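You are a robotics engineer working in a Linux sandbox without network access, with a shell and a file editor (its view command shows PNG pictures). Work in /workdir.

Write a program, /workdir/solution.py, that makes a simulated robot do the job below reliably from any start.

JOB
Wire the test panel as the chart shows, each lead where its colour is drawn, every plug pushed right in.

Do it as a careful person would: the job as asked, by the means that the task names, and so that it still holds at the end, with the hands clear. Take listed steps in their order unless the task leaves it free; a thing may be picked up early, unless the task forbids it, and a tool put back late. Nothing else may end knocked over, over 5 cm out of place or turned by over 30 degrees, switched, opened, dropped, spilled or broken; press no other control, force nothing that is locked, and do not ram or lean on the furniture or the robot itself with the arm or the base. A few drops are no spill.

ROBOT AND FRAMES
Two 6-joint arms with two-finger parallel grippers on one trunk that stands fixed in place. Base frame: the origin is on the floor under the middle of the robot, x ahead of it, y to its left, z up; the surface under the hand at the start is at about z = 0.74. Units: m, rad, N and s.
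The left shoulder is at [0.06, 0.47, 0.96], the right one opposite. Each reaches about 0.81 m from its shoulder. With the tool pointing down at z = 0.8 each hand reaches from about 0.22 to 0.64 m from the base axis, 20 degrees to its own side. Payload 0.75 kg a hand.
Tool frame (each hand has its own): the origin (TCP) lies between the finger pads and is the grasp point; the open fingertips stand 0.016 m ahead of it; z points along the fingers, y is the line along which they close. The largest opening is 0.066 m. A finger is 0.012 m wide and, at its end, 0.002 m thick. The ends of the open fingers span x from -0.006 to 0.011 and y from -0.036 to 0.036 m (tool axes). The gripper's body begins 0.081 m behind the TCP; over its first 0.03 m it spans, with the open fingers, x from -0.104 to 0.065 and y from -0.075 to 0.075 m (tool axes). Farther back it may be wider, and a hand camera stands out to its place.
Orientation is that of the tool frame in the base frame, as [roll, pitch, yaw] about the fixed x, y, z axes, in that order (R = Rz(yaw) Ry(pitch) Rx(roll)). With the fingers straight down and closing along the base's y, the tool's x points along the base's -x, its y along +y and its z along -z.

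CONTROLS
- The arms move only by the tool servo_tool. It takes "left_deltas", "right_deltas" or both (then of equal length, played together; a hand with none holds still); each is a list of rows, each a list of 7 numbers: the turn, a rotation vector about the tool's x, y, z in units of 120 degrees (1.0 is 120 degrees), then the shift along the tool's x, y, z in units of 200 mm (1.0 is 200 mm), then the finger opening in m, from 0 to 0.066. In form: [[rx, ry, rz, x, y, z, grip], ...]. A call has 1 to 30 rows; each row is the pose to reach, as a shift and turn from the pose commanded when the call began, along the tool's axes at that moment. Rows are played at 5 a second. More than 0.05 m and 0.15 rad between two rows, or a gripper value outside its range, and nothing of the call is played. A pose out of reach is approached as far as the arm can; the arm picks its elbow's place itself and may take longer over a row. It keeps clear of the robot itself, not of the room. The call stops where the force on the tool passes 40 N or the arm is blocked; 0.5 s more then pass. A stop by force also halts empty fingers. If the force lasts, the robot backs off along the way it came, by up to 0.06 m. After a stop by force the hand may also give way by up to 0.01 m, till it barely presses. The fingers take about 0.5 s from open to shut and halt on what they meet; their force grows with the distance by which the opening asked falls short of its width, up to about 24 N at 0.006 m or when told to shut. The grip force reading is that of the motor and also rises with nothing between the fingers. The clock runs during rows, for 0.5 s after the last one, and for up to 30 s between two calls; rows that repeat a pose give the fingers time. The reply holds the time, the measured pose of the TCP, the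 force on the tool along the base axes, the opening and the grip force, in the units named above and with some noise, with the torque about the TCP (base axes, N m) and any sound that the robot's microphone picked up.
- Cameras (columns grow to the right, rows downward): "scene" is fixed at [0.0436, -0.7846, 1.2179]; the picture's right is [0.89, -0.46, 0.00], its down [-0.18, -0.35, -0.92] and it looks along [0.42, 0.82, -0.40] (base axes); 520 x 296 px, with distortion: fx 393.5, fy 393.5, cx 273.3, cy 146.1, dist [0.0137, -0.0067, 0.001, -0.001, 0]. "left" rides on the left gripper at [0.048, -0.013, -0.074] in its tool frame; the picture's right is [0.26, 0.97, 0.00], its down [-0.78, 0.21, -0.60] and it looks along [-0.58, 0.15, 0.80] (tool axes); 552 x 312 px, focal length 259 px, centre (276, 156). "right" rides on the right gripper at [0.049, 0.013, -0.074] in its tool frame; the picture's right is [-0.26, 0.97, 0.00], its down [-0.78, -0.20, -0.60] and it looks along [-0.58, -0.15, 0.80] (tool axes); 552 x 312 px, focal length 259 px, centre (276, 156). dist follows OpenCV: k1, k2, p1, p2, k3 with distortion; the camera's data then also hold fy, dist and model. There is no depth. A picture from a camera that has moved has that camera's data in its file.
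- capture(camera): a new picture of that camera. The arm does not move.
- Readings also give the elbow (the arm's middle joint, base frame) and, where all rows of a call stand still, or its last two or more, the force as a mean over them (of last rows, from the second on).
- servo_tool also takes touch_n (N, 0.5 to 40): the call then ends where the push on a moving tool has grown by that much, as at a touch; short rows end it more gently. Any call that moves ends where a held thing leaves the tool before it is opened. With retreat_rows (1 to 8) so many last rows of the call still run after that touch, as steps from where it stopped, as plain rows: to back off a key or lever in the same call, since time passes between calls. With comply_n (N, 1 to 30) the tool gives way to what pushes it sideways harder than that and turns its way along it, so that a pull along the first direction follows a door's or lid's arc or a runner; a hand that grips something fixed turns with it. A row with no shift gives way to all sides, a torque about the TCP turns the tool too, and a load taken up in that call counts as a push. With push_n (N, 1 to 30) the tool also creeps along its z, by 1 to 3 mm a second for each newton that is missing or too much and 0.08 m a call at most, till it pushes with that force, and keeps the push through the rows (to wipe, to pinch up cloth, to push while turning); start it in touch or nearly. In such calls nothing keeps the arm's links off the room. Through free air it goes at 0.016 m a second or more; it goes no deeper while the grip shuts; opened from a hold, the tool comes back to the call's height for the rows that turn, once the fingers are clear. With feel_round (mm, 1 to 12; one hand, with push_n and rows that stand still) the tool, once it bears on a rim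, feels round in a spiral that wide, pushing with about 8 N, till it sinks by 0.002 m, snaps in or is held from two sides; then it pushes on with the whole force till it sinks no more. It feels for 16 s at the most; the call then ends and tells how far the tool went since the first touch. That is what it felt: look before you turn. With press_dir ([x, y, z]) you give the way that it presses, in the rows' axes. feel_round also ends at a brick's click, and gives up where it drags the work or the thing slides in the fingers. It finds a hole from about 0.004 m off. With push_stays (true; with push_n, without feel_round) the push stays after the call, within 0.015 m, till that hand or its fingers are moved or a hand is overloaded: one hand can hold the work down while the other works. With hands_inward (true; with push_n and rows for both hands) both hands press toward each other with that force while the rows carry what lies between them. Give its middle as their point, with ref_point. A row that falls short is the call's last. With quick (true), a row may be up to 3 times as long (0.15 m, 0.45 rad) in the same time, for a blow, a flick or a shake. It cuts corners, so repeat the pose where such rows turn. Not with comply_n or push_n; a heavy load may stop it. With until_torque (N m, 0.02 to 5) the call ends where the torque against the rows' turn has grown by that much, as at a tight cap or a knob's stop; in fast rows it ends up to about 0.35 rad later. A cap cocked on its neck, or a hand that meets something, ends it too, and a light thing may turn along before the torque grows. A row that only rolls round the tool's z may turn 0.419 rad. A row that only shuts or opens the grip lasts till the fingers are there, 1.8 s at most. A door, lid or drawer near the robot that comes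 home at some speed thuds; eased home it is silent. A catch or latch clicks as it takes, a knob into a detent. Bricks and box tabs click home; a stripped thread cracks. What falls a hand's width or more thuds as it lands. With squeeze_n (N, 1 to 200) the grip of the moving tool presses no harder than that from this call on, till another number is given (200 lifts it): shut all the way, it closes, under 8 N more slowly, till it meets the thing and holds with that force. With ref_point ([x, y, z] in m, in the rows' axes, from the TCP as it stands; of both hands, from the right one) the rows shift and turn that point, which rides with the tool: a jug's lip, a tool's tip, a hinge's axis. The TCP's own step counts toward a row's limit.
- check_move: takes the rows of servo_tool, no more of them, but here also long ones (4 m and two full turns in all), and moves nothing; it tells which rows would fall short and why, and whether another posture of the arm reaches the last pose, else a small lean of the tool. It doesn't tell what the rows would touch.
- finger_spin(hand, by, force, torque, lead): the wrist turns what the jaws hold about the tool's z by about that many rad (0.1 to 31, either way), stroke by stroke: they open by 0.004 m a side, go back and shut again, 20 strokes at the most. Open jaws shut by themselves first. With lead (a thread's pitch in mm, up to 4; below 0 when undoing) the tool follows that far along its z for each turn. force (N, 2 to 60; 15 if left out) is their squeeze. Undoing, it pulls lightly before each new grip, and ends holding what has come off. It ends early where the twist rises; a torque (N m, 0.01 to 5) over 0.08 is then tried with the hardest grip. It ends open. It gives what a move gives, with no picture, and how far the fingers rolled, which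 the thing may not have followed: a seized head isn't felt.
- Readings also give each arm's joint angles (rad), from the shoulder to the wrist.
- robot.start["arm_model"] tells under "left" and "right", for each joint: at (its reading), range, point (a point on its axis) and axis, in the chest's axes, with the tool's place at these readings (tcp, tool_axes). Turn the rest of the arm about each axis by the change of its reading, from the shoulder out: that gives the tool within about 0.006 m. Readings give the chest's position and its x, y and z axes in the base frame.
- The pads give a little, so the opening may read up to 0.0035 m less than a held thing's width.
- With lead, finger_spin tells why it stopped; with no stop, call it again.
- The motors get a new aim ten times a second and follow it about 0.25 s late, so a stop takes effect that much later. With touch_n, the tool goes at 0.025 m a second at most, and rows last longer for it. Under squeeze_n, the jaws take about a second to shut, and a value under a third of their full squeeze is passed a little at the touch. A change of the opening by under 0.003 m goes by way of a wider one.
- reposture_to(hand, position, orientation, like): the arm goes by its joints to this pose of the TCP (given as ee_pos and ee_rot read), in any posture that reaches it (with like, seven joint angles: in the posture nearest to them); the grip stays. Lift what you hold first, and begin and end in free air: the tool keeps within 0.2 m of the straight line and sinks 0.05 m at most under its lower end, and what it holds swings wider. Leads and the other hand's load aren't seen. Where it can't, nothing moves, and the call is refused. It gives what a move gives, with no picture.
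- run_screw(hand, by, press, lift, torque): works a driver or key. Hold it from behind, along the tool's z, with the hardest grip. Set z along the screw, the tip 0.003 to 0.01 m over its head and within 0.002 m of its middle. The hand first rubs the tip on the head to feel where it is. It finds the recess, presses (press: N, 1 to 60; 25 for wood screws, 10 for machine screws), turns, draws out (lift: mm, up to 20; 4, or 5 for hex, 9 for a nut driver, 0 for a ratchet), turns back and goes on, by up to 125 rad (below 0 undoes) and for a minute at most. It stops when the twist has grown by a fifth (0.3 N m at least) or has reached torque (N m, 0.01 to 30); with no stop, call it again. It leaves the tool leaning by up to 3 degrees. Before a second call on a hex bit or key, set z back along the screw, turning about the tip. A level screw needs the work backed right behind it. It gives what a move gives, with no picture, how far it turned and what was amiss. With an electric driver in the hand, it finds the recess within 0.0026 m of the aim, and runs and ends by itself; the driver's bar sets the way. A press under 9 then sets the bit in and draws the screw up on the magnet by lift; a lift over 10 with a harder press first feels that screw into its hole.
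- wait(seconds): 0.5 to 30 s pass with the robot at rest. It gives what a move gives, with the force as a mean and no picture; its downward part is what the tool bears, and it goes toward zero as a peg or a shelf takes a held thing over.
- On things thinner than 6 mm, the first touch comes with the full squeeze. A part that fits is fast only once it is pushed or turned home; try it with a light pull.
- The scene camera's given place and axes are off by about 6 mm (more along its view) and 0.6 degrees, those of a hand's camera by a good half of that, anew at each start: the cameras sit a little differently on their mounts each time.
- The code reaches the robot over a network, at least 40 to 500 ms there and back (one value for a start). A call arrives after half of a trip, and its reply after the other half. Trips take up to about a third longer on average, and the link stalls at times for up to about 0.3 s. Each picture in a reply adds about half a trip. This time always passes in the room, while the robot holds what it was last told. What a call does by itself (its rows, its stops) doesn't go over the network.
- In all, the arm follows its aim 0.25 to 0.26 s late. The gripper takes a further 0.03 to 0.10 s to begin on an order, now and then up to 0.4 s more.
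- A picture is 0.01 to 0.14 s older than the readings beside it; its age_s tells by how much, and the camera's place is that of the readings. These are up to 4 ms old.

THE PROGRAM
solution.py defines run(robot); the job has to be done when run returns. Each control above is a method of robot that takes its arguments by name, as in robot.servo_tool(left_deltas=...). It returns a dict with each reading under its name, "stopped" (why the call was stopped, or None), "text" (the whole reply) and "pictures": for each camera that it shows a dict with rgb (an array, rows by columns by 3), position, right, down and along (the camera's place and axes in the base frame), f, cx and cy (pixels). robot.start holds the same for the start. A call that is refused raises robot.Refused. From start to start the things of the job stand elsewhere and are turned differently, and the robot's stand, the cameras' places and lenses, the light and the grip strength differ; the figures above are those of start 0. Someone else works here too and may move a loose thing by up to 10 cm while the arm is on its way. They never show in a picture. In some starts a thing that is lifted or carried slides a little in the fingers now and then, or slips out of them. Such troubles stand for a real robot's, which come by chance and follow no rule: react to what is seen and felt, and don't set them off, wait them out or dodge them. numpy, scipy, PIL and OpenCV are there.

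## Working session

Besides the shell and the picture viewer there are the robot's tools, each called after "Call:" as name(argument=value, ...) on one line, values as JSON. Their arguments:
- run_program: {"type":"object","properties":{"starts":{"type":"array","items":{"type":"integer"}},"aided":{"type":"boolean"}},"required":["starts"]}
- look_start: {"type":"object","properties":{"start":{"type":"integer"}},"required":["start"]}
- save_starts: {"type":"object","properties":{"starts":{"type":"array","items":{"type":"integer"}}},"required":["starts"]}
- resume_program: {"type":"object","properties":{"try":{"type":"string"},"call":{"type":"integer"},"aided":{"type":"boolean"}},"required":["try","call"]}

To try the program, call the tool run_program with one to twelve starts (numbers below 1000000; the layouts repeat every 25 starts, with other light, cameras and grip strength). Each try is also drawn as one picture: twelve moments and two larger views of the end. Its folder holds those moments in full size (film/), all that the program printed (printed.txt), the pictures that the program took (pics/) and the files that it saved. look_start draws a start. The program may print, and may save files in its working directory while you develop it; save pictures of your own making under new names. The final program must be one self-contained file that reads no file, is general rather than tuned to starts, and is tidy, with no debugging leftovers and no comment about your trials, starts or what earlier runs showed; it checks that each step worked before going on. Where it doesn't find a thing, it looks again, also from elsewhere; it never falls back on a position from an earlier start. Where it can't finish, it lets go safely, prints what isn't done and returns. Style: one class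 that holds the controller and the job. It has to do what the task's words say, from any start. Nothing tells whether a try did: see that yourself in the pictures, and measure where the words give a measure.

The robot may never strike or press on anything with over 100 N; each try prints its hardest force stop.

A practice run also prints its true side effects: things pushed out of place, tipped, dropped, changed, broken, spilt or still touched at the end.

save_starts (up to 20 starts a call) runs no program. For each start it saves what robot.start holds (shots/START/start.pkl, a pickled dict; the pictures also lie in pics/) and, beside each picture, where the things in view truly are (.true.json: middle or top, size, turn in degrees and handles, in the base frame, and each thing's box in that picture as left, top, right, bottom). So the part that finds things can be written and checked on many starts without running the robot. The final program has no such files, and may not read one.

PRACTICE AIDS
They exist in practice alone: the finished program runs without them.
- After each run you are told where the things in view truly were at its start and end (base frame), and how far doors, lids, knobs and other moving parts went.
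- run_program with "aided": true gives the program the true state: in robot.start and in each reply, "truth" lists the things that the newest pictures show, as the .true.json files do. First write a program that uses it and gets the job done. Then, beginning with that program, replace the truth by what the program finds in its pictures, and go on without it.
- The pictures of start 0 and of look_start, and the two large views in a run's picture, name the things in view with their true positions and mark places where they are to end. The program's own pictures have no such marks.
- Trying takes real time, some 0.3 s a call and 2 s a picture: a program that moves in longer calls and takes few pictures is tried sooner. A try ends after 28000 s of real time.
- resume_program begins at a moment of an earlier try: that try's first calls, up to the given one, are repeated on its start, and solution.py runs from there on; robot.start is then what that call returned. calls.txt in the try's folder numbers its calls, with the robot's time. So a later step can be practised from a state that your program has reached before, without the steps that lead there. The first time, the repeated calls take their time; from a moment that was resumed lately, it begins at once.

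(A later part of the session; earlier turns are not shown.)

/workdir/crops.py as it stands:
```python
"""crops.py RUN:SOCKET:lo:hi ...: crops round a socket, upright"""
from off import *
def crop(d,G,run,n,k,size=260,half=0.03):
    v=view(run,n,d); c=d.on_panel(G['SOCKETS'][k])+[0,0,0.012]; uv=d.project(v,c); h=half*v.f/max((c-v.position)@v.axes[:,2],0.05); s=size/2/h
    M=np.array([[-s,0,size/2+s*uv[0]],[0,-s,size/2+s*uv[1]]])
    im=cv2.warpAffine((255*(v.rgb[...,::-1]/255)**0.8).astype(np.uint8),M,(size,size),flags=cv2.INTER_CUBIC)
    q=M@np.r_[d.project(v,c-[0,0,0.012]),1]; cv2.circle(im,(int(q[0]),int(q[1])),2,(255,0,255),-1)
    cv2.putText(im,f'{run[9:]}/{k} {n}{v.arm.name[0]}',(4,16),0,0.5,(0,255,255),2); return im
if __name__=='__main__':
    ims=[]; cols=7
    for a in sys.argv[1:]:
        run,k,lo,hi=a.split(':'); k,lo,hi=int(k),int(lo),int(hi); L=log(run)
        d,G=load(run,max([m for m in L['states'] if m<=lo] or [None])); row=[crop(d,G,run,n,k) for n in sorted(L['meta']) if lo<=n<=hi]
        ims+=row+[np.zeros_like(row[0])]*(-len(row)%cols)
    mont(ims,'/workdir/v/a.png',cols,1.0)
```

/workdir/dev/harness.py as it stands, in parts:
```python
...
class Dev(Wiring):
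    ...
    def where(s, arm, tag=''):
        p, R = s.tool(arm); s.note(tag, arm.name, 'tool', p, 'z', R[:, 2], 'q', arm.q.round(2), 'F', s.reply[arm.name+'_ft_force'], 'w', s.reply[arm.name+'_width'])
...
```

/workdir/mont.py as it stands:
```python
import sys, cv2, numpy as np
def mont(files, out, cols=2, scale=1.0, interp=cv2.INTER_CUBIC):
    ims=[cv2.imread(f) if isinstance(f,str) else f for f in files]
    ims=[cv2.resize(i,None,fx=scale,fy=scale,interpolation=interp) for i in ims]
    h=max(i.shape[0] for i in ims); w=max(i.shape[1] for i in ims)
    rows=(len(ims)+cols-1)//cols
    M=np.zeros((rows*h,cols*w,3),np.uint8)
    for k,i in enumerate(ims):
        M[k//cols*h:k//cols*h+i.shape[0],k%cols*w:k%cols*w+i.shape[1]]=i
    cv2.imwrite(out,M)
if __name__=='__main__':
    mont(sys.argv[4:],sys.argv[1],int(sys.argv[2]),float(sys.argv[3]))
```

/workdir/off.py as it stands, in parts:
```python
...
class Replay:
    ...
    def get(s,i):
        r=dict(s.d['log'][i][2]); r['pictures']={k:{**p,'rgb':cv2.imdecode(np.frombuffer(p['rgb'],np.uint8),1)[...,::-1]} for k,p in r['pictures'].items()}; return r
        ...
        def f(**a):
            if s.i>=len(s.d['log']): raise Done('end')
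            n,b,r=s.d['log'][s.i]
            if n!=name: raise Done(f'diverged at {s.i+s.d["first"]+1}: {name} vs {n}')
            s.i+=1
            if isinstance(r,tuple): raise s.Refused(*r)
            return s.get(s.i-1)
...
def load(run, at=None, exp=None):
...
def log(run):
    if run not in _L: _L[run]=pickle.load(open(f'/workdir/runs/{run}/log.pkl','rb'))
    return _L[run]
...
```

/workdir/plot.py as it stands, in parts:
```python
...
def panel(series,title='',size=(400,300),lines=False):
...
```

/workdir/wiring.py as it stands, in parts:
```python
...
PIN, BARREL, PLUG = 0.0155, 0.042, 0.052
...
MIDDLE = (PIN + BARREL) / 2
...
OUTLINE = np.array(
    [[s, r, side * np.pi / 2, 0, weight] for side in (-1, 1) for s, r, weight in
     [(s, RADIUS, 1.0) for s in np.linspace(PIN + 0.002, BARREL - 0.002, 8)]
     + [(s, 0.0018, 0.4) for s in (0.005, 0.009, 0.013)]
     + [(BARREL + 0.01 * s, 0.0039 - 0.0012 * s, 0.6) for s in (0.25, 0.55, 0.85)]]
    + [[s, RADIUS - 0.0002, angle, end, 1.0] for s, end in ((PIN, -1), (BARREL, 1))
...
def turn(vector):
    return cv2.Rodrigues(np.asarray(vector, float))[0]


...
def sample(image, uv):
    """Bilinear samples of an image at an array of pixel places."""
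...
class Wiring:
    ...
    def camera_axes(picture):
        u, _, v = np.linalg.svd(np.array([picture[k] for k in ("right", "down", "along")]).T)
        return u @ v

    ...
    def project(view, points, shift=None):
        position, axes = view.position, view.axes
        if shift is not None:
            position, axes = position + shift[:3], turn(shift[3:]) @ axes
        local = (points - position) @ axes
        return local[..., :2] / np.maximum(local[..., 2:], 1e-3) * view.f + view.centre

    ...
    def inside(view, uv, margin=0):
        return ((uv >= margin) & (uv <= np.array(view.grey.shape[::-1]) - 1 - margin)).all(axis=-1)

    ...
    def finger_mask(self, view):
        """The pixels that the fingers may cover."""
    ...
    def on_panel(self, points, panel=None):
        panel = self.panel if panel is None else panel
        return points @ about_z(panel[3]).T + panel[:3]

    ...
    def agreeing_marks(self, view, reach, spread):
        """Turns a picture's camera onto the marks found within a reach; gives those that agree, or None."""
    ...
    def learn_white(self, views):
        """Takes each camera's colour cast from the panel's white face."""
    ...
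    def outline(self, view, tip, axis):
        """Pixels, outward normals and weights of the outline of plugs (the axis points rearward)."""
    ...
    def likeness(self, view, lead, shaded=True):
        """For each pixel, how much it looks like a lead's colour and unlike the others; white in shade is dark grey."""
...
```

View /workdir/v/a.png

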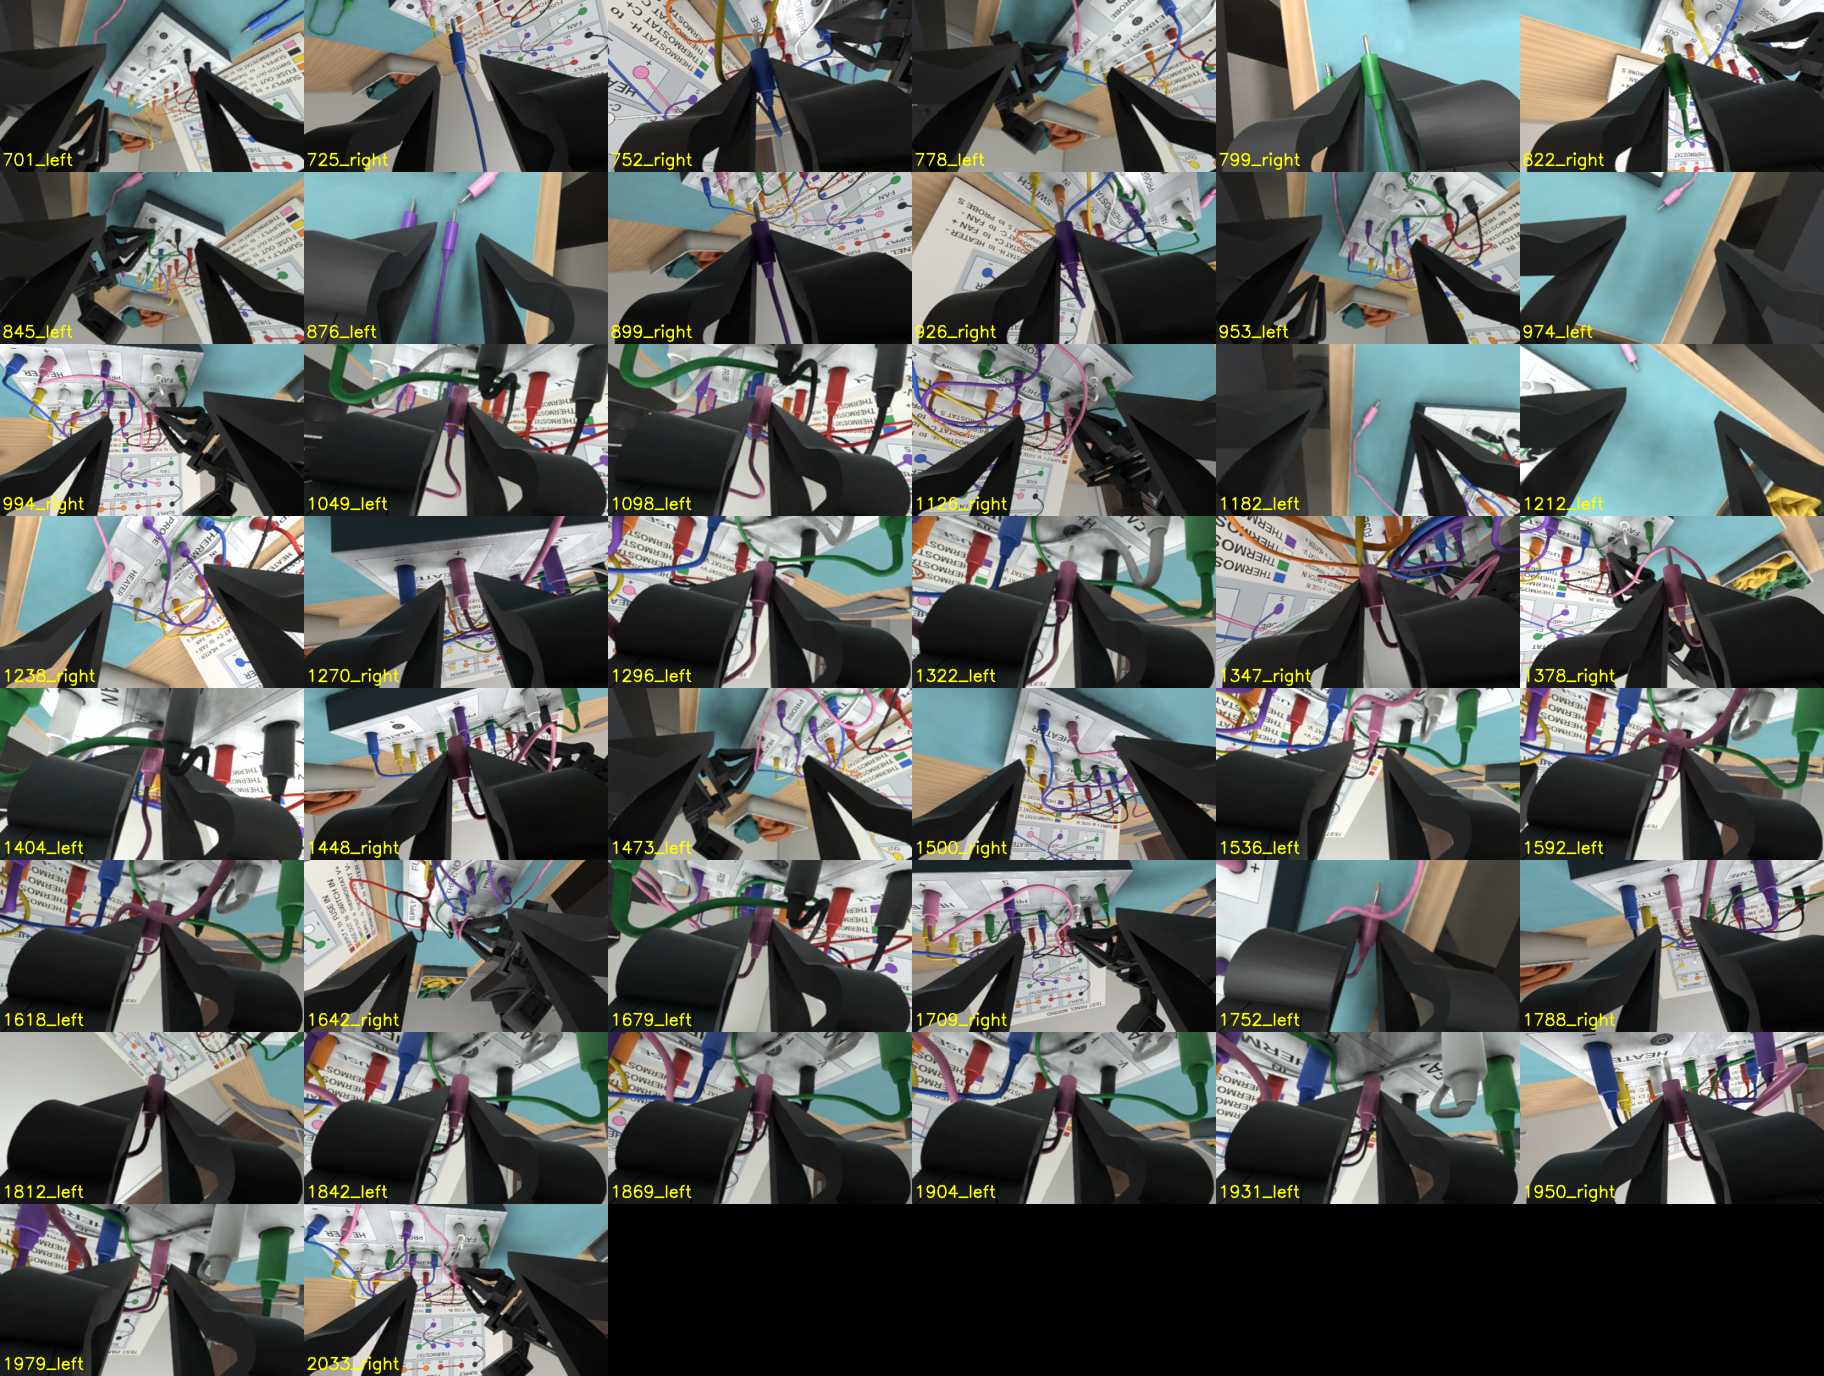

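```bash
cd /workdir && sed -n '/    def look(/,/    def on_panel/p' solution.py; sed -n '/    def learn_texture/,/    def park/p' solution.py; sed -n '/    def stand_off/,/    def leave/p' solution.py | head -40; sed -n '/    def outline_score/,/^$/p' solution.py; cat c1.py
```

```text
    def look(self, arm):
        """Takes a picture, placed as well as the arm's model and the panel in it allow."""
        picture = self.call("capture", camera=arm.name)["pictures"][arm.name]
        axes = self.camera_axes(picture) @ arm.mount[1].T
        arm.q = self.joints_of(arm, picture["position"] - axes @ arm.mount[0], axes, arm.q)
        rgb = np.ascontiguousarray(picture["rgb"], dtype=np.float32)
        view = SimpleNamespace(arm=arm, q=arm.q, rgb=rgb, grey=rgb.mean(axis=2), f=picture["f"],
                               centre=np.array([picture["cx"], picture["cy"]]) - 0.5, fixed=False,
                               opening=self.reply[arm.name + "_width"], misfit=None)
        view.smooth = cv2.GaussianBlur(rgb, (0, 0), 0.7)
        view.fingers = self.finger_mask(view).astype(np.float32)
        view.position, view.axes = self.camera_at(arm, arm.q)
        if self.texture is not None and (self.fix_on_panel(view) or self.follow_panel(view)
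                                         or self.fix_by_few(view)):
            offset, mounting = self.camera_mount(arm)
            axes, model = view.axes @ mounting.T, self.tool_at(arm, arm.q)
            arm.drift = np.r_[view.position - axes @ offset - model[0], turn_of(axes @ model[1].T)]
            view.fixed = True
        view.panel = self.panel
        return view

    @staticmethod
    def project(view, points, shift=None):
        position, axes = view.position, view.axes
        if shift is not None:
            position, axes = position + shift[:3], turn(shift[3:]) @ axes
        local = (points - position) @ axes
        return local[..., :2] / np.maximum(local[..., 2:], 1e-3) * view.f + view.centre

    @staticmethod
    def rays(view, uv):
        flat = (np.asarray(uv, float) - view.centre) / view.f
        return np.concatenate([flat, np.ones_like(flat[..., :1])], axis=-1) @ view.axes.T

    def on_level(self, view, uv, height):
        """Where the rays of pixels meet a level plane, and their depths there."""
        rays = self.rays(view, uv)
        depth = (height - view.position[2]) / np.minimum(rays[..., 2], -1e-3)
        return view.position + rays * depth[..., None], depth

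    @staticmethod
    def inside(view, uv, margin=0):
        return ((uv >= margin) & (uv <= np.array(view.grey.shape[::-1]) - 1 - margin)).all(axis=-1)

    def hand_view(self, view):
        """The same picture with its camera placed in the tool frame."""
        local = SimpleNamespace(**vars(view))
        local.position, local.axes = self.camera_mount(view.arm)
        return local

    def finger_mask(self, view):
        """The pixels that the fingers may cover."""
        mask = np.zeros(view.grey.shape, np.uint8)
        local = self.hand_view(view)
        body = np.array([[0.011, 0.0, 0.018], [-0.003, 0.0, 0.018], [0.018, 0.019, -0.02],
                         [-0.016, 0.0, -0.02], [0.018, 0.0, -0.02], [-0.022, 0.0, -0.05]])
        base = np.array([[x, y, z] for x in (-0.02, 0.021) for y, z in
                         ((0.0, -0.03), (0.024, -0.028), (0.04, -0.04), (0.04, -0.06), (0.0, -0.06))])
        for side in (-1, 1):
            for part in (body, base):
                uv = self.project(local, (part + [0, view.opening / 2, 0]) * [1, side, 1])
                cv2.fillConvexPoly(mask, cv2.convexHull(np.round(uv).astype(np.int32)), 1)
        return mask > 0

    # ---------------------------------------------------------------------- panel

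    def on_panel(self, points, panel=None):
    def learn_texture(self, views):
        """Joins the pictures to a flat map of the panel's print, and picks marks on it."""
        points = self.on_panel(self.face_points())
        layers, weights = [], []
        for view in views:
            uv = self.project(view, points)
            flat = sample(view.grey, uv)
            free = cv2.erode((self.inside(view, uv) & (sample(
                self.finger_mask(view).astype(np.float32), uv) == 0)).astype(np.uint8), np.ones((9, 9)))
            paper = cv2.GaussianBlur(cv2.morphologyEx(flat, cv2.MORPH_CLOSE, np.ones((41, 41))), (0, 0), 6)
            layers.append(flat / (paper + 1))
            sight = view.position - points
            weights.append(free * (sight[..., 2] / np.linalg.norm(sight, axis=2) ** 3) ** 2)
        layers, weights = np.array(layers), np.array(weights)
        order = layers.argsort(axis=0)
        share = np.take_along_axis(weights, order, 0).cumsum(axis=0)
        median = np.take_along_axis(np.take_along_axis(layers, order, 0),
                                    (share >= share[-1] / 2).argmax(axis=0)[None], 0)
        weights = weights * np.exp(-((layers - median) / 0.25) ** 2)
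        total = weights.sum(axis=0)
        self.texture = np.where(total > 0, (layers * weights).sum(axis=0) / (total + 1e-12),
                                1).astype(np.float32)
        usable = cv2.erode((total > 0).astype(np.uint8), np.ones((37, 37)), borderValue=0)
        for socket in SOCKETS:
            cv2.circle(usable, tuple(int(v) for v in ((socket[:2] + FACE) / TEXEL)[::-1]), 24, 0, -1)
        corners = cv2.goodFeaturesToTrack(cv2.GaussianBlur(self.texture, (0, 0), 1.5), 70, 0.04, 20,
                                          mask=usable, blockSize=17)[:, 0, ::-1]
        self.marks = np.vstack([SOCKETS, np.c_[corners * TEXEL - FACE, np.zeros(len(corners))]])

    def match_marks(self, view, reach):
        """Finds the panel's marks within some pixels of where they are expected."""
        height, width = view.grey.shape
        corners = np.array([[0, 0], [0.05, 0], [0.05, 0.05], [0, 0.05]])
        centre = np.clip(((self.on_level(view, [width / 2, height / 8], self.panel[2])[0]
                           - self.panel[:3]) @ about_z(self.panel[3]))[:2], -FACE, FACE)
        local = (self.on_panel(np.c_[corners + centre, np.zeros(4)]) - view.position) @ view.axes
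        plane = np.c_[(local[1] - local[0]) / 0.05, (local[3] - local[0]) / 0.05, local[0]]
        plane = plane @ [[0, TEXEL, -FACE[0] - centre[0]], [TEXEL, 0, -FACE[1] - centre[1]], [0, 0, 1]]
        lens = np.array([[3 * view.f, 0, 3 * view.centre[0] + 1], [0, 3 * view.f, 3 * view.centre[1] + 1],
                         [0, 0, 1]])
        drawn = cv2.warpPerspective(self.texture, lens @ plane, (3 * width, 3 * height), borderValue=1)
        drawn = cv2.GaussianBlur(cv2.resize(drawn, (width, height), interpolation=cv2.INTER_AREA), (0, 0), 0.8)
        grey = cv2.GaussianBlur(view.grey, (0, 0), 0.6)
        covered = self.finger_mask(view)
        points, places = [], []
        for number, point in enumerate(self.on_panel(self.marks)):
            sight = view.position - point
            depth = -sight @ view.axes[:, 2]
            if number in self.seated or depth < 0.04 or sight[2] < 0.2 * np.linalg.norm(sight):
                continue
            uv = self.project(view, point)
            box = self.project(view, point + 0.009 * np.array([[1, 0, 0], [0, 1, 0], [0.7, 0.7, 0], [0.7, -0.7, 0]]))
            a, b = np.clip(np.abs(box - uv).max(axis=0), 5, 26).astype(int)
            u, v = np.round(uv).astype(int)
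            if not (a < u < width - a - 1 and b < v < height - b - 1) \
                    or covered[v - b:v + b + 1, u - a:u + a + 1].mean() > 0.1:
                continue
            left, top = max(u - a - reach, 0), max(v - b - reach, 0)
            score = cv2.matchTemplate(grey[top:v + b + reach + 1, left:u + a + reach + 1],
                                      drawn[v - b:v + b + 1, u - a:u + a + 1], cv2.TM_CCOEFF_NORMED)
            _, best, _, (i, j) = cv2.minMaxLoc(score)
            if best > 0.72 and 0 < i < score.shape[1] - 1 and 0 < j < score.shape[0] - 1:
                patch = score[j - 1:j + 2, i - 1:i + 2]
                slope = np.array([patch[1, 2] - patch[1, 0], patch[2, 1] - patch[0, 1]]) / 2
                cross = (patch[2, 2] + patch[0, 0] - patch[0, 2] - patch[2, 0]) / 4
                bend = np.array([[patch[1, 2] + patch[1, 0] - 2 * best, cross],
                                 [cross, patch[2, 1] + patch[0, 1] - 2 * best]]) - 1e-4 * np.eye(2)
                fine = np.clip(-np.linalg.solve(bend, slope), -1, 1)
                points.append(point)
                places.append(uv + [left + i + a - u, top + j + b - v] + fine)
        return np.array(points).reshape(-1, 3), np.array(places).reshape(-1, 2)

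    def fix_on_panel(self, view):
        """Places a picture by the panel's print, and lets the arm's model learn from it."""
        arm = view.arm
        guess = (view.position, view.axes)
        columns = []
        for change in np.diag(CALIBRATION * 1e-3):
            position, axes = self.camera_at(arm, view.q, arm.calibration + change)
            columns.append(np.r_[position - guess[0], turn_of(axes @ guess[1].T)] / change.max())
        jacobian = np.array(columns).T
        spread = jacobian @ arm.spread @ jacobian.T + np.diag([0.0015] * 3 + [0.007] * 3) ** 2
        points, uv = next(filter(None, (self.agreeing_marks(view, reach, 4 * spread) for reach in (14, 32))), ([], []))
        start = np.r_[view.position - guess[0], turn_of(view.axes @ guess[1].T)]
        view.position, view.axes = guess
        if not len(points):
            return False
        shift, remaining, good = self.place_view(view, points, uv, spread, start)
        if good.sum() < max(3, 0.6 * len(good)):
            view.position, view.axes = guess
            return False
        gain = arm.spread @ jacobian.T @ np.linalg.inv(spread)
        trust = min(1, 12 / (shift @ np.linalg.solve(spread, shift)))
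        arm.calibration = arm.calibration + 0.5 * trust * gain @ shift
        arm.spread = arm.spread - 0.3 * trust * gain @ (spread - remaining) @ gain.T
        return True

    def agreeing_marks(self, view, reach, spread):
        """Turns a picture's camera onto the marks found within a reach; gives those that agree, or None."""
        guess = (view.position, view.axes)
        points, uv = self.match_marks(view, reach)
        gaps = uv - self.project(view, points)
        votes = np.linalg.norm(gaps[:, None] - gaps, axis=2) < 4
        if len(points) >= 4 and votes.sum(axis=1).max() >= 4:
            agreed = votes[votes.sum(axis=1).argmax()]
            ray = unit(self.rays(view, uv[agreed])).mean(axis=0)
            view.axes = turn(np.cross(ray, unit(points[agreed] - view.position).mean(axis=0))) @ view.axes
            self.place_view(view, points, uv, spread)
            points, uv = self.match_marks(view, 4)
            if len(points) >= 4:
                self.place_view(view, points, uv, spread)
                good = np.linalg.norm(self.project(view, points) - uv, axis=1) < 1.2
                if good.sum() >= max(4, 0.55 * len(good)):
                    return points[good], uv[good]
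        view.position, view.axes = guess
        return None

    def fix_by_few(self, view):
        """Places a picture as the last one was, corrected by whatever marks it shows."""
        position, axes = self.tool(view.arm)
        offset, mounting = self.camera_mount(view.arm)
        view.position, view.axes = guess = position + axes @ offset, axes @ mounting
        points, uv = self.match_marks(view, 9)
        if len(points) >= 2:
            good = self.place_view(view, points, uv, np.diag([0.001] * 3 + [0.004] * 3) ** 2)[2]
            if good.sum() >= max(2, 0.6 * len(good)):
                return True
        view.position, view.axes = guess
        return False

    def follow_panel(self, view):
        """Searches a picture for the panel, if it should show it well; tells if it has found it moved."""
        marks = self.on_panel(self.marks)
        if (~self.hidden(view, marks + 0.001 * UP) & (unit(view.position - marks)[:, 2] > 0.3)).sum() < 12:
            return False
        cell, old, guess = 4 * TEXEL, self.panel, (view.position, view.axes)
        x, y = np.meshgrid(*(np.arange(-half - 0.14, half + 0.14, cell / 2) for half in FACE), indexing="ij")
        points = self.on_panel(np.stack([x, y, 0 * x], axis=-1))
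        seen = ~self.hidden(view, points + 0.001 * UP) & (unit(view.position - points)[..., 2] > 0.25)
        flat = sample(view.grey, self.project(view, points))
        flat /= cv2.morphologyEx(flat, cv2.MORPH_CLOSE, np.ones((21, 21))) + 20

        def detail(image, scale):
            image = cv2.resize(image, None, fx=scale, fy=scale, interpolation=cv2.INTER_AREA)
            return cv2.GaussianBlur(image, (0, 0), 1) - cv2.GaussianBlur(image, (0, 0), 4)

        flat = detail(flat, 0.5) * cv2.erode(cv2.resize(seen.astype(np.float32), None, fx=0.5, fy=0.5), np.ones((5, 5)))
        pattern, guesses = np.pad(detail(self.texture, 0.25), 20), []
        for yaw in range(-30, 31, 2):
            spin = cv2.getRotationMatrix2D((np.array(pattern.shape[::-1]) - 1) / 2, yaw, 1)
            score = cv2.matchTemplate(flat, cv2.warpAffine(pattern, spin, pattern.shape[::-1]), cv2.TM_CCORR)
            shift = (np.unravel_index(score.argmax(), score.shape) - (np.array(score.shape) - 1) / 2) * cell
            guesses.append((score.max(), np.r_[self.on_panel(np.r_[shift, 0]), old[3] + np.radians(yaw)]))
        found = []
        for _, self.panel in sorted(guesses, key=lambda guess: -guess[0])[:3]:
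            match = self.agreeing_marks(view, 14, np.diag([0.004] * 3 + [0.03] * 3) ** 2)
            view.position, view.axes = guess
            if match and len(match[0]) >= 9:
                found.append(((match[0] - self.panel[:3]) @ about_z(self.panel[3]), match[1]))
        self.panel = old
        if found:
            local, uv = max(found, key=lambda match: len(match[0]))
            self.panel = old + np.insert(least_squares(lambda x: (self.project(
                view, self.on_panel(local, old + np.insert(x, 2, 0))) - uv).ravel(), np.zeros(3)).x, 2, 0)
            if self.fix_on_panel(view):
                return True
        self.panel = old
        return False

    def park(self, arm):
    def stand_off(self, view, number, most=0.005):
        """How much better a picture fits a plug that stands out of its socket than one pushed right in."""
        rises = np.arange(-0.001, most, 0.00025)
        tips = self.on_panel(SOCKETS[number]) + (rises - PIN)[:, None] * UP
        along, end, like = OUTLINE[:, 0], OUTLINE[:, 3], self.likeness(view, self.seated[number])
        uv, normals, weights = self.outline(view, tips, np.tile(UP, (len(rises), 1)))
        weights *= (along >= PIN) * np.where((end != 0) | (along > BARREL), 1, 0.3) * (sample(view.fingers, uv) == 0)
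        step = np.linalg.norm(sample(view.smooth, uv + normals) - sample(view.smooth, uv - normals), axis=-1)
        own = sample(like, uv - 2 * normals) - 0.5 * sample(like, uv + 2 * normals)
        scores = (weights * step / (step + 25) * (0.6 + own)).sum(axis=-1) - 100 * np.abs(rises)
        return view.fixed * (scores[rises > 0.0016].max() - scores[rises < 0.0011].max())

    def proud(self, number):
        """Tells whether a seated plug seems to stand out and is worth another try."""
        return self.doubts[number] >= DOUBT and self.redone.count(number) < 4

    def tugged(self, arm, number, before):
        """Tells whether the panel has moved, since a picture by the other hand, as an arm left a socket."""
        after, spots = self.look(before.arm), SOCKETS[number] + [[0, -0.04, 0], [0, 0.04, 0]]
        if before.fixed and after.fixed:
            shift = self.project(after, self.on_panel(spots)) - self.project(before, self.on_panel(spots, before.panel))
            return np.abs(shift).max() > 6
        return not self.look(arm).fixed or np.abs(self.panel - before.panel).max() > 0.005

    def stir(self, arm, q, radius):
        """Screws the fingers back from a posture on a wide helix, out of any loop of cable round them."""
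        position, axes = self.tool_at(arm, q)
        self.follow(self.route({arm.name: [self.akin(arm, q, position - 0.06 * axes[:, 2], axes), q]}))
        for share in (1, 0.7, 0.4):
            helix = [position + axes @ (share * radius * min(k / 3, 1, (30 - k) / 3) * about_z(k * np.pi / 6)[:, 0]
                                        - (0.02 + 0.0014 * k) * UP) for k in range(31)]
            paths = {arm.name: [self.akin(arm, q, point, axes) for point in helix]}
            if self.clearance(paths) > 0.005:
                return self.follow(paths)

    def leave(self, arm, number):
    def outline_score(self, view, tip, axis, reach=1.5):
        """How much of such an outline the picture shows, from 0 to 1."""
        uv, normals, weights = self.outline(view, tip, axis)
        step = np.linalg.norm(sample(view.smooth, uv + reach * normals)
                              - sample(view.smooth, uv - reach * normals), axis=-1)
        return (weights * step / (step + 25)).sum(axis=-1) / OUTLINE[:, 4].sum()

import sys; sys.path.insert(0,'/workdir')
from crops import *
ims=[]
for a in sys.argv[1:]:
    s,k,ns=a.split(':'); run=s if '_' in s else f'048_start{s}'; k=int(k); L=log(run); out=[]
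    for n in ns.split(','):
        if '-' in n:
            lo,hi=map(int,n.split('-')); out+=[m for m in sorted(L['meta']) if lo<=m<=hi]
        else: out.append(int(n))
    d,G=load(run,max([m for m in L['states'] if m<=out[0]]))
    row=[]
    for n in out:
        d.panel=L['meta'][n]['panel']; v=view(run,n,d)
        if d.inside(v,d.project(v,d.on_panel(G['SOCKETS'][k]))): row.append(crop(d,G,run,n,k,230,0.028))
    row=row[:7]; ims+=row+[np.zeros_like(row[0])]*(-len(row)%7)
    import off; off._L.clear()
mont(ims,'/workdir/v/a.png',7,1.0)
```

```bash
cd /workdir && cmp solution.py runs/050_start162/solution.py && echo same && cat off.py crops.py && nproc && uptime
```

```text
same
"""offline replay of a logged try with the present code"""
import pickle, sys, numpy as np, cv2, base64
class Done(Exception): pass
class Replay:
    offline=True
    class Refused(Exception): pass
    def __init__(s, run, at=None):
        s.d=pickle.load(open(f'/workdir/runs/{run}/log.pkl','rb')); s.start=s.d['start']; s.i=0 if at is None else at-s.d['first']
    def get(s,i):
        r=dict(s.d['log'][i][2]); r['pictures']={k:{**p,'rgb':cv2.imdecode(np.frombuffer(p['rgb'],np.uint8),1)[...,::-1]} for k,p in r['pictures'].items()}; return r
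    def __getattr__(s,name):
        def f(**a):
            if s.i>=len(s.d['log']): raise Done('end')
            n,b,r=s.d['log'][s.i]
            if n!=name: raise Done(f'diverged at {s.i+s.d["first"]+1}: {name} vs {n}')
            s.i+=1
            if isinstance(r,tuple): raise s.Refused(*r)
            return s.get(s.i-1)
        return f
def load(run, at=None, exp=None):
    G={}; exec(compile(open('/workdir/wiring.py').read(),'wiring.py','exec'),G); exec(compile(open('/workdir/dev/harness.py').read(),'dev/harness.py','exec'),G)
    exec(compile(open('/workdir/dev/lib1.py').read(),'dev/lib1.py','exec'),G)
    if exp: exec(compile(open(f'/workdir/dev/{exp}.py').read(),f'dev/{exp}.py','exec'),G)
    r=Replay(run,at); d=G['Dev'](r)
    if at is not None and at in r.d['states']:
        d.load(base64.b64encode(r.d['states'][at]))
        j=r.i-1
        while j>=0 and (r.d['log'][j][0]=='capture' or isinstance(r.d['log'][j][2],tuple)): j-=1
        if j>=0: d.reply=r.get(j)
    elif r.d['blob']: d.load(r.d['blob'])
    return d,G

from types import SimpleNamespace
from mont import mont
_L={}
def log(run):
    if run not in _L: _L[run]=pickle.load(open(f'/workdir/runs/{run}/log.pkl','rb'))
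    return _L[run]
def pic(run,n):
    L=log(run); p=list(L['log'][n-1-L['first']][2]['pictures'].values())[0]
    return cv2.imdecode(np.frombuffer(p['rgb'],np.uint8),1)
def captures(run):
    L=log(run); return [(i+1+L['first'],e[1]['camera']) for i,e in enumerate(L['log']) if e[0]=='capture']
def view(run,n,d=None):
    v=SimpleNamespace(**log(run)['meta'][n]); v.rgb=np.ascontiguousarray(pic(run,n)[...,::-1],dtype=np.float32); v.grey=v.rgb.mean(2); v.smooth=cv2.GaussianBlur(v.rgb,(0,0),0.7); v.number=n; v.misfit=None
    if d: v.fingers=d.finger_mask(v).astype(np.float32)
    return v
def show(run,ns,cols=3,scale=1.0,out='/workdir/v/a.png'):
    ims=[]
    for n in ns:
        im=pic(run,n).copy(); cv2.putText(im,str(n),(4,16),0,0.55,(0,255,255),2); ims.append(im)
    mont(ims,out,cols,scale)
def draw_plug(d,v,p,half=None,scale=4,gamma=1.0):
    uv,n,w=d.outline(v,p.tip,p.axis); c=d.project(v,p.tip+0.026*p.axis)
    half=half or int(0.034*v.f/np.linalg.norm(p.tip-v.position))
    M=np.array([[scale,0,(half-c[0])*scale],[0,scale,(half-c[1])*scale]]); s=2*half*scale
    im=cv2.warpAffine((255*(v.rgb[...,::-1]/255)**gamma).astype(np.uint8),M,(s,s),flags=cv2.INTER_CUBIC)
    for q,k in zip(uv,w): cv2.circle(im,tuple(np.round(M@np.r_[q,1]).astype(int).tolist()),2,(255,0,255) if k>0 else (0,255,255),-1)
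    cv2.circle(im,tuple(np.round(M@np.r_[d.project(v,p.tip),1]).astype(int).tolist()),2,(0,0,255),-1)
    return im
if __name__=='__main__':
    run=sys.argv[1]
    if len(sys.argv)==2: print(captures(run))
    else:
        ns=[]
        for a in sys.argv[4:]:
            if '-' in a:
                lo,hi=map(int,a.split('-')); ns+=[n for n,c in captures(run) if lo<=n<=hi]
            else: ns.append(int(a))
        show(run,ns,int(sys.argv[2]),float(sys.argv[3]))
"""crops.py RUN:SOCKET:lo:hi ...: crops round a socket, upright"""
from off import *
def crop(d,G,run,n,k,size=260,half=0.03):
    v=view(run,n,d); c=d.on_panel(G['SOCKETS'][k])+[0,0,0.012]; uv=d.project(v,c); h=half*v.f/max((c-v.position)@v.axes[:,2],0.05); s=size/2/h
    M=np.array([[-s,0,size/2+s*uv[0]],[0,-s,size/2+s*uv[1]]])
    im=cv2.warpAffine((255*(v.rgb[...,::-1]/255)**0.8).astype(np.uint8),M,(size,size),flags=cv2.INTER_CUBIC)
    q=M@np.r_[d.project(v,c-[0,0,0.012]),1]; cv2.circle(im,(int(q[0]),int(q[1])),2,(255,0,255),-1)
    cv2.putText(im,f'{run[9:]}/{k} {n}{v.arm.name[0]}',(4,16),0,0.5,(0,255,255),2); return im
if __name__=='__main__':
    ims=[]; cols=7
    for a in sys.argv[1:]:
        run,k,lo,hi=a.split(':'); k,lo,hi=int(k),int(lo),int(hi); L=log(run)
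        d,G=load(run,max([m for m in L['states'] if m<=lo] or [None])); row=[crop(d,G,run,n,k) for n in sorted(L['meta']) if lo<=n<=hi]
        ims+=row+[np.zeros_like(row[0])]*(-len(row)%cols)
    mont(ims,'/workdir/v/a.png',cols,1.0)
2
 17:32:32 up  4:48,  0 users,  load average: 0.00, 0.00, 0.00
```

```bash
cd /workdir && cat > meas.py <<'EOF'
"""meas.py RUN x y ... : plug heights from the last pictures of a try (no log needed)"""
import sys,glob,os,json,pickle
from off import *
ref='049_start126'; d,G=load(ref,max(log(ref)['states'])); d.quiet=True
S,PIN,UP,OUT,BAR,MID=[G[k] for k in 'SOCKETS PIN UP OUTLINE BARREL MIDDLE'.split()]; sample,turn=G['sample'],G['turn']
base=d.panel.copy(); assert len(d.seated)==18
num=lambda f:int(os.path.basename(f).split('_')[0])
last={}
def place(f):
    j=json.load(open(f[:-3]+'json')); arm=d.arms[os.path.basename(f).split('_')[1][:-4]]
    rgb=np.ascontiguousarray(cv2.imread(f)[...,::-1],dtype=np.float32)
    v=SimpleNamespace(arm=arm,rgb=rgb,grey=rgb.mean(2),f=j['f'],centre=np.array([j['cx'],j['cy']])-.5,opening=0.066,misfit=None,fixed=True,file=f)
    v.smooth=cv2.GaussianBlur(rgb,(0,0),.7); v.fingers=d.finger_mask(v).astype(np.float32)
    p,R=np.array(j['position']),d.camera_axes(j); best=(0,)
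    for a,b in sorted(((a,b) for a in(-2,-1,0,1,2) for b in(-2,-1,0,1,2)),key=lambda t:np.hypot(*t)):
        v.position,v.axes=p,R@turn([0.06*a,0.06*b,0]); m=None
        for reach in (14,6,4):
            m=d.agreeing_marks(v,reach,np.diag([0.015]*3+[0.08]*3)**2)
            if not m: break
        if m and len(m[0])>best[0]: best=(len(m[0]),v.position,v.axes)
        if best[0]>=12: break
    if best[0]<8: return None
    v.n,v.position,v.axes=best; return v
rises=np.arange(-0.002,0.008,0.00025)
def scores(v,k):
    tips=d.on_panel(S[k])+(rises-PIN)[:,None]*UP; along,end,like=OUT[:,0],OUT[:,3],d.likeness(v,d.seated[k])
    uv,n,w=d.outline(v,tips,np.tile(UP,(len(rises),1)))
    w*=(along>=PIN)*np.where((end!=0)|(along>BAR),1,.3)*(sample(v.fingers,uv)==0)
    st=np.linalg.norm(sample(v.smooth,uv+n)-sample(v.smooth,uv-n),axis=-1); own=sample(like,uv-2*n)-.5*sample(like,uv+2*n)
    return (w*st/(st+25)*(.6+own)).sum(-1)
SH={6:(0,.05),23:(0,.05),2:(0,.1),9:(0,.1),8:(.05,-.05),19:(.05,-.05),3:(.05,0),22:(.05,0),16:(.05,.05),17:(.05,.05),18:(.05,.05),4:(.05,.1),14:(.05,.1),21:(.05,.1)}
if __name__=='__main__':
  for run in sys.argv[1:]:
    d.panel=base+np.r_[SH.get(int(run.split('start')[1])%25,(0,0)),0,0]
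    fs=[f for f in sorted(glob.glob(f'runs/{run}/pics/*.png'),key=num) if 'scene' not in f][-6:]
    vs=[v for v in map(place,fs) if v]
    try: d.learn_white(vs)
    except ValueError: pass
    out=[]; ims=[]
    for k in range(18):
        sc=np.array([scores(v,k) for v in vs]); t=sc.sum(0)
        out.append('%d:%.1f'%(k,1000*rises[t.argmax()]))
        c=d.on_panel(S[k])+[0,0,.012]
        side=[np.sqrt(1-G['unit'](v.position-c)[2]**2) for v in vs]
        v=vs[int(np.argmax(sc.max(1)*np.array(side)))]; uv=d.project(v,c); top=d.project(v,c+[0,0,.01])-uv; top/=np.linalg.norm(top)
        size=150; s=size/2/(0.027*v.f/((c-v.position)@v.axes[:,2])); A=s*np.array([[-top[1],top[0]],-top]); M=np.c_[A,size/2-A@uv]
        im=cv2.warpAffine((255*(v.rgb[...,::-1]/255)**.8).astype(np.uint8),M,(size,size),flags=cv2.INTER_CUBIC)
        cv2.putText(im,f'{run[9:]}/{k}',(2,12),0,.42,(0,0,255),1); ims.append(im)
    pickle.dump(ims,open(f'v/{run}.pkl','wb'))
    print(run,[v.n for v in vs],' '.join(out),flush=True)
EOF
export OMP_NUM_THREADS=1; (python meas.py 048_start106 048_start109 050_start153 050_start156 050_start157 050_start160 050_start161 > v/m1.txt 2>&1 &  python meas.py 050_start162 050_start163 050_start165 050_start166 050_start170 050_start173 050_start174 > v/m2.txt 2>&1; wait); cat v/m1.txt v/m2.txt
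```

```text
048_start106 [16, 14, 13, 16, 13, 16] 0:0.0 1:0.0 2:-0.5 3:-1.0 4:-0.2 5:0.5 6:2.0 7:-2.0 8:0.0 9:-0.8 10:-0.8 11:-2.0 12:0.0 13:0.3 14:-0.2 15:-1.0 16:-1.0 17:0.0
048_start109 [18, 12, 15, 14] 0:-2.0 1:-1.0 2:-1.0 3:-1.8 4:-0.2 5:-0.5 6:-0.8 7:1.5 8:0.5 9:-0.8 10:-0.2 11:-2.0 12:-0.8 13:-0.5 14:0.5 15:0.0 16:-2.0 17:-1.2
050_start153 [9, 12, 16, 10, 15, 19] 0:-1.0 1:0.0 2:-0.8 3:-0.8 4:-1.0 5:-0.8 6:-0.5 7:0.7 8:-1.0 9:-0.8 10:-0.5 11:2.0 12:-0.8 13:0.3 14:0.5 15:-0.5 16:-1.2 17:-0.2
050_start156 [9, 20, 12, 14, 15, 14] 0:-2.0 1:-0.5 2:-0.5 3:0.3 4:-0.5 5:-0.5 6:-1.8 7:-1.5 8:-0.8 9:-1.2 10:-0.8 11:-2.0 12:-0.8 13:-0.8 14:-2.0 15:-0.8 16:0.0 17:-0.2
050_start157 [19, 15, 13, 15, 18] 0:-1.8 1:-0.8 2:0.0 3:-1.0 4:-0.5 5:-0.2 6:-1.5 7:-2.0 8:-0.2 9:-0.5 10:-1.0 11:-1.8 12:-0.8 13:-0.8 14:1.0 15:-0.5 16:-0.5 17:-0.8
050_start160 [18, 13, 13, 12, 17] 0:-1.0 1:-0.5 2:-1.2 3:-0.5 4:-0.2 5:-0.5 6:-1.2 7:-2.0 8:-0.2 9:-0.5 10:-0.2 11:2.8 12:-0.8 13:-1.8 14:-2.0 15:-0.5 16:0.0 17:0.3
050_start161 [18, 12, 11, 15, 19] 0:-1.0 1:0.0 2:-0.5 3:-0.8 4:-1.2 5:-0.8 6:-1.2 7:-2.0 8:-0.5 9:-0.5 10:-1.0 11:1.3 12:-1.2 13:0.0 14:0.7 15:-0.5 16:-0.5 17:-0.2
050_start162 [11, 13, 14, 12, 11, 13] 0:-1.0 1:-0.5 2:-0.5 3:-0.8 4:-0.5 5:-0.8 6:-1.5 7:-0.5 8:0.0 9:-0.2 10:-1.0 11:-2.0 12:-0.5 13:-1.5 14:1.5 15:-0.8 16:0.7 17:-0.2
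050_start163 [17, 16, 9, 15, 18] 0:-1.2 1:-0.5 2:-1.0 3:-1.5 4:-0.8 5:-1.5 6:-1.2 7:0.5 8:-0.5 9:-0.5 10:0.5 11:0.7 12:0.3 13:0.3 14:0.7 15:-0.5 16:-0.5 17:0.3
050_start165 [19, 11, 8, 12, 14] 0:-0.5 1:-0.2 2:-0.8 3:-0.5 4:-0.5 5:0.0 6:-1.0 7:-2.0 8:-0.2 9:-0.2 10:-1.0 11:3.3 12:-0.5 13:-2.0 14:0.7 15:-0.2 16:0.3 17:-0.5
050_start166 [20, 13, 11, 15, 17] 0:-2.0 1:-0.2 2:-0.5 3:-0.5 4:0.0 5:-0.2 6:-1.5 7:-1.8 8:-0.8 9:-0.5 10:-0.5 11:-2.0 12:-0.8 13:-0.2 14:0.0 15:-2.0 16:-2.0 17:-0.8
050_start170 [17, 14, 9, 14, 18] 0:-1.0 1:-0.2 2:-0.5 3:-1.5 4:-0.5 5:-0.8 6:-1.0 7:-1.5 8:-0.8 9:0.0 10:-1.2 11:1.0 12:0.3 13:0.0 14:0.0 15:-0.5 16:-0.2 17:0.5
050_start173 [18, 13, 12, 15, 11] 0:-1.2 1:-0.8 2:-0.5 3:-0.5 4:-0.5 5:-0.5 6:-1.2 7:-1.0 8:0.0 9:-0.8 10:-0.5 11:5.0 12:0.3 13:-0.5 14:-0.8 15:-0.8 16:-0.8 17:-0.8
050_start174 [16, 10, 13, 16] 0:-0.5 1:0.0 2:-0.8 3:-0.5 4:-0.5 5:0.3 6:-1.2 7:-1.2 8:0.0 9:0.0 10:-1.0 11:-2.0 12:0.3 13:-0.2 14:0.3 15:-0.5 16:-0.2 17:0.3
```

```bash
cd /workdir && cat > meas2.py <<'EOF'
"""best side views of the white plugs, from all pictures after they went in"""
from meas import *
for run in sys.argv[1:]:
    d.panel=base+np.r_[SH.get(int(run.split('start')[1])%25,(0,0)),0,0]
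    fs=[f for f in sorted(glob.glob(f'runs/{run}/pics/*.png'),key=num) if 'scene' not in f]
    fs=fs[-(420 if '162' in run else 130):]; cache={}; ims=[]
    for k in (11,14):
        c=d.on_panel(S[k]); cand=[]
        for f in fs:
            j=json.load(open(f[:-3]+'json')); p=np.array(j['position']); l=(c-p)@d.camera_axes(j); uv=l[:2]/l[2]*j['f']
            if l[2]>0.05 and abs(uv[0])<240 and -150<uv[1]<-15:
                u=G['unit'](p-c); cand.append((np.sqrt(1-u[2]**2)/l[2],f))
        vs=[]
        for q,f in sorted(cand)[::-1][:26]:
            if f not in cache: cache[f]=place(f)
            v=cache[f]
            if v and d.inside(v,d.project(v,c),8) and sample(v.grey,d.project(v,c+[0,0,.008]))>70 and all(np.linalg.norm(v.position-o.position)>0.02 for o in vs): vs.append(v)
            if len(vs)==4: break
        row=[]
        for v in vs:
            m=c+[0,0,.008]; uv=d.project(v,m); top=d.project(v,m+[0,0,.01])-uv; top/=np.linalg.norm(top)
            size=200; s=size/2/(0.022*v.f/((m-v.position)@v.axes[:,2])); A=s*np.array([[-top[1],top[0]],-top]); M=np.c_[A,size/2-A@uv]
            im=cv2.warpAffine(v.rgb[...,::-1].astype(np.uint8),M,(size,size),flags=cv2.INTER_CUBIC)
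            cv2.putText(im,f'{run[9:]}/{k} {num(v.file)}',(2,12),0,.45,(0,0,255),1); row.append(im)
        ims+=row+[np.zeros((200,200,3),np.uint8)]*(4-len(row))
        print(run,k,[(num(v.file),float(round(1000*rises[scores(v,k).argmax()],1))) for v in vs],flush=True)
    pickle.dump(ims,open(f'v/w{run}.pkl','wb'))
EOF
sed -i 's/if best\[0\]<8: return None/if best[0]<6: return None/; s/if best\[0\]>=12: break/if best[0]>=9: break/' meas.py
export OMP_NUM_THREADS=1; (timeout 550 python meas2.py 050_start153 050_start156 050_start157 050_start160 050_start161 050_start162 > v/m1.txt 2>&1 & timeout 550 python meas2.py 050_start163 050_start165 050_start166 050_start170 050_start173 050_start174 > v/m2.txt 2>&1; wait); cat v/m1.txt v/m2.txt
python - <<'EOF'
import pickle
from mont import mont
for o,rs in (('a',(153,156,157,160,161,162)),('b',(163,165,166,170,173,174))):
    mont(sum((pickle.load(open(f'v/w050_start{r}.pkl','rb')) for r in rs),[]),f'v/{o}.png',8,1.0)
EOF
```

```text
050_start153 11 [(934, -0.8), (1042, 0.5), (781, -1.2), (895, -2.0)]
050_start153 14 [(957, 0.7), (777, -2.0), (1038, -2.0), (1064, -2.0)]
050_start156 11 [(755, 4.5), (572, -1.2), (932, -0.8), (652, -0.8)]
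050_start156 14 [(652, 0.3), (589, -2.0), (959, -2.0), (952, -2.0)]
050_start157 11 [(828, -0.8), (850, -0.5), (728, 0.5), (839, -1.2)]
050_start157 14 [(675, 4.2), (850, -1.0), (839, 0.7), (574, -1.2)]
050_start160 11 [(736, -1.0), (575, 4.5), (687, -2.0), (545, -0.8)]
050_start160 14 [(753, -2.0), (594, -2.0), (900, -2.0), (873, -1.5)]
050_start161 11 [(750, -1.0), (893, -1.2), (684, -1.2), (620, 7.0)]
050_start161 14 [(604, 6.2), (893, -1.2), (684, -0.5), (676, -2.0)]
050_start162 11 [(833, 0.5), (821, 0.3), (1797, -0.8), (1472, -1.5)]
050_start162 14 []
050_start163 11 [(749, 0.5), (679, -1.8), (786, -1.5), (612, -2.0)]
050_start163 14 [(593, -2.0), (700, -2.0), (850, -2.0), (880, -2.0)]
050_start165 11 [(784, -2.0), (583, -1.8), (713, -1.5), (772, 3.8)]
050_start165 14 [(629, 6.2), (732, -2.0), (916, -2.0), (881, -2.0)]
050_start166 11 [(833, 0.3), (573, 0.0), (592, -2.0), (892, -2.0)]
050_start166 14 [(894, -2.0), (590, -2.0), (889, 0.3), (856, 0.0)]
050_start170 11 [(552, 5.8), (725, -1.8), (828, -1.8), (661, -0.8)]
050_start170 14 [(574, -1.5), (501, -2.0), (823, -2.0), (680, -2.0)]
050_start173 11 [(584, -1.2), (773, 6.0), (547, -2.0), (751, 7.2)]
050_start173 14 [(686, -1.8), (605, -2.0), (867, -2.0), (514, -2.0)]
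050_start174 11 [(575, -1.5), (542, -1.2), (833, -2.0), (637, -2.0)]
050_start174 14 [(754, -1.8), (835, -2.0), (595, -2.0), (863, -2.0)]
```

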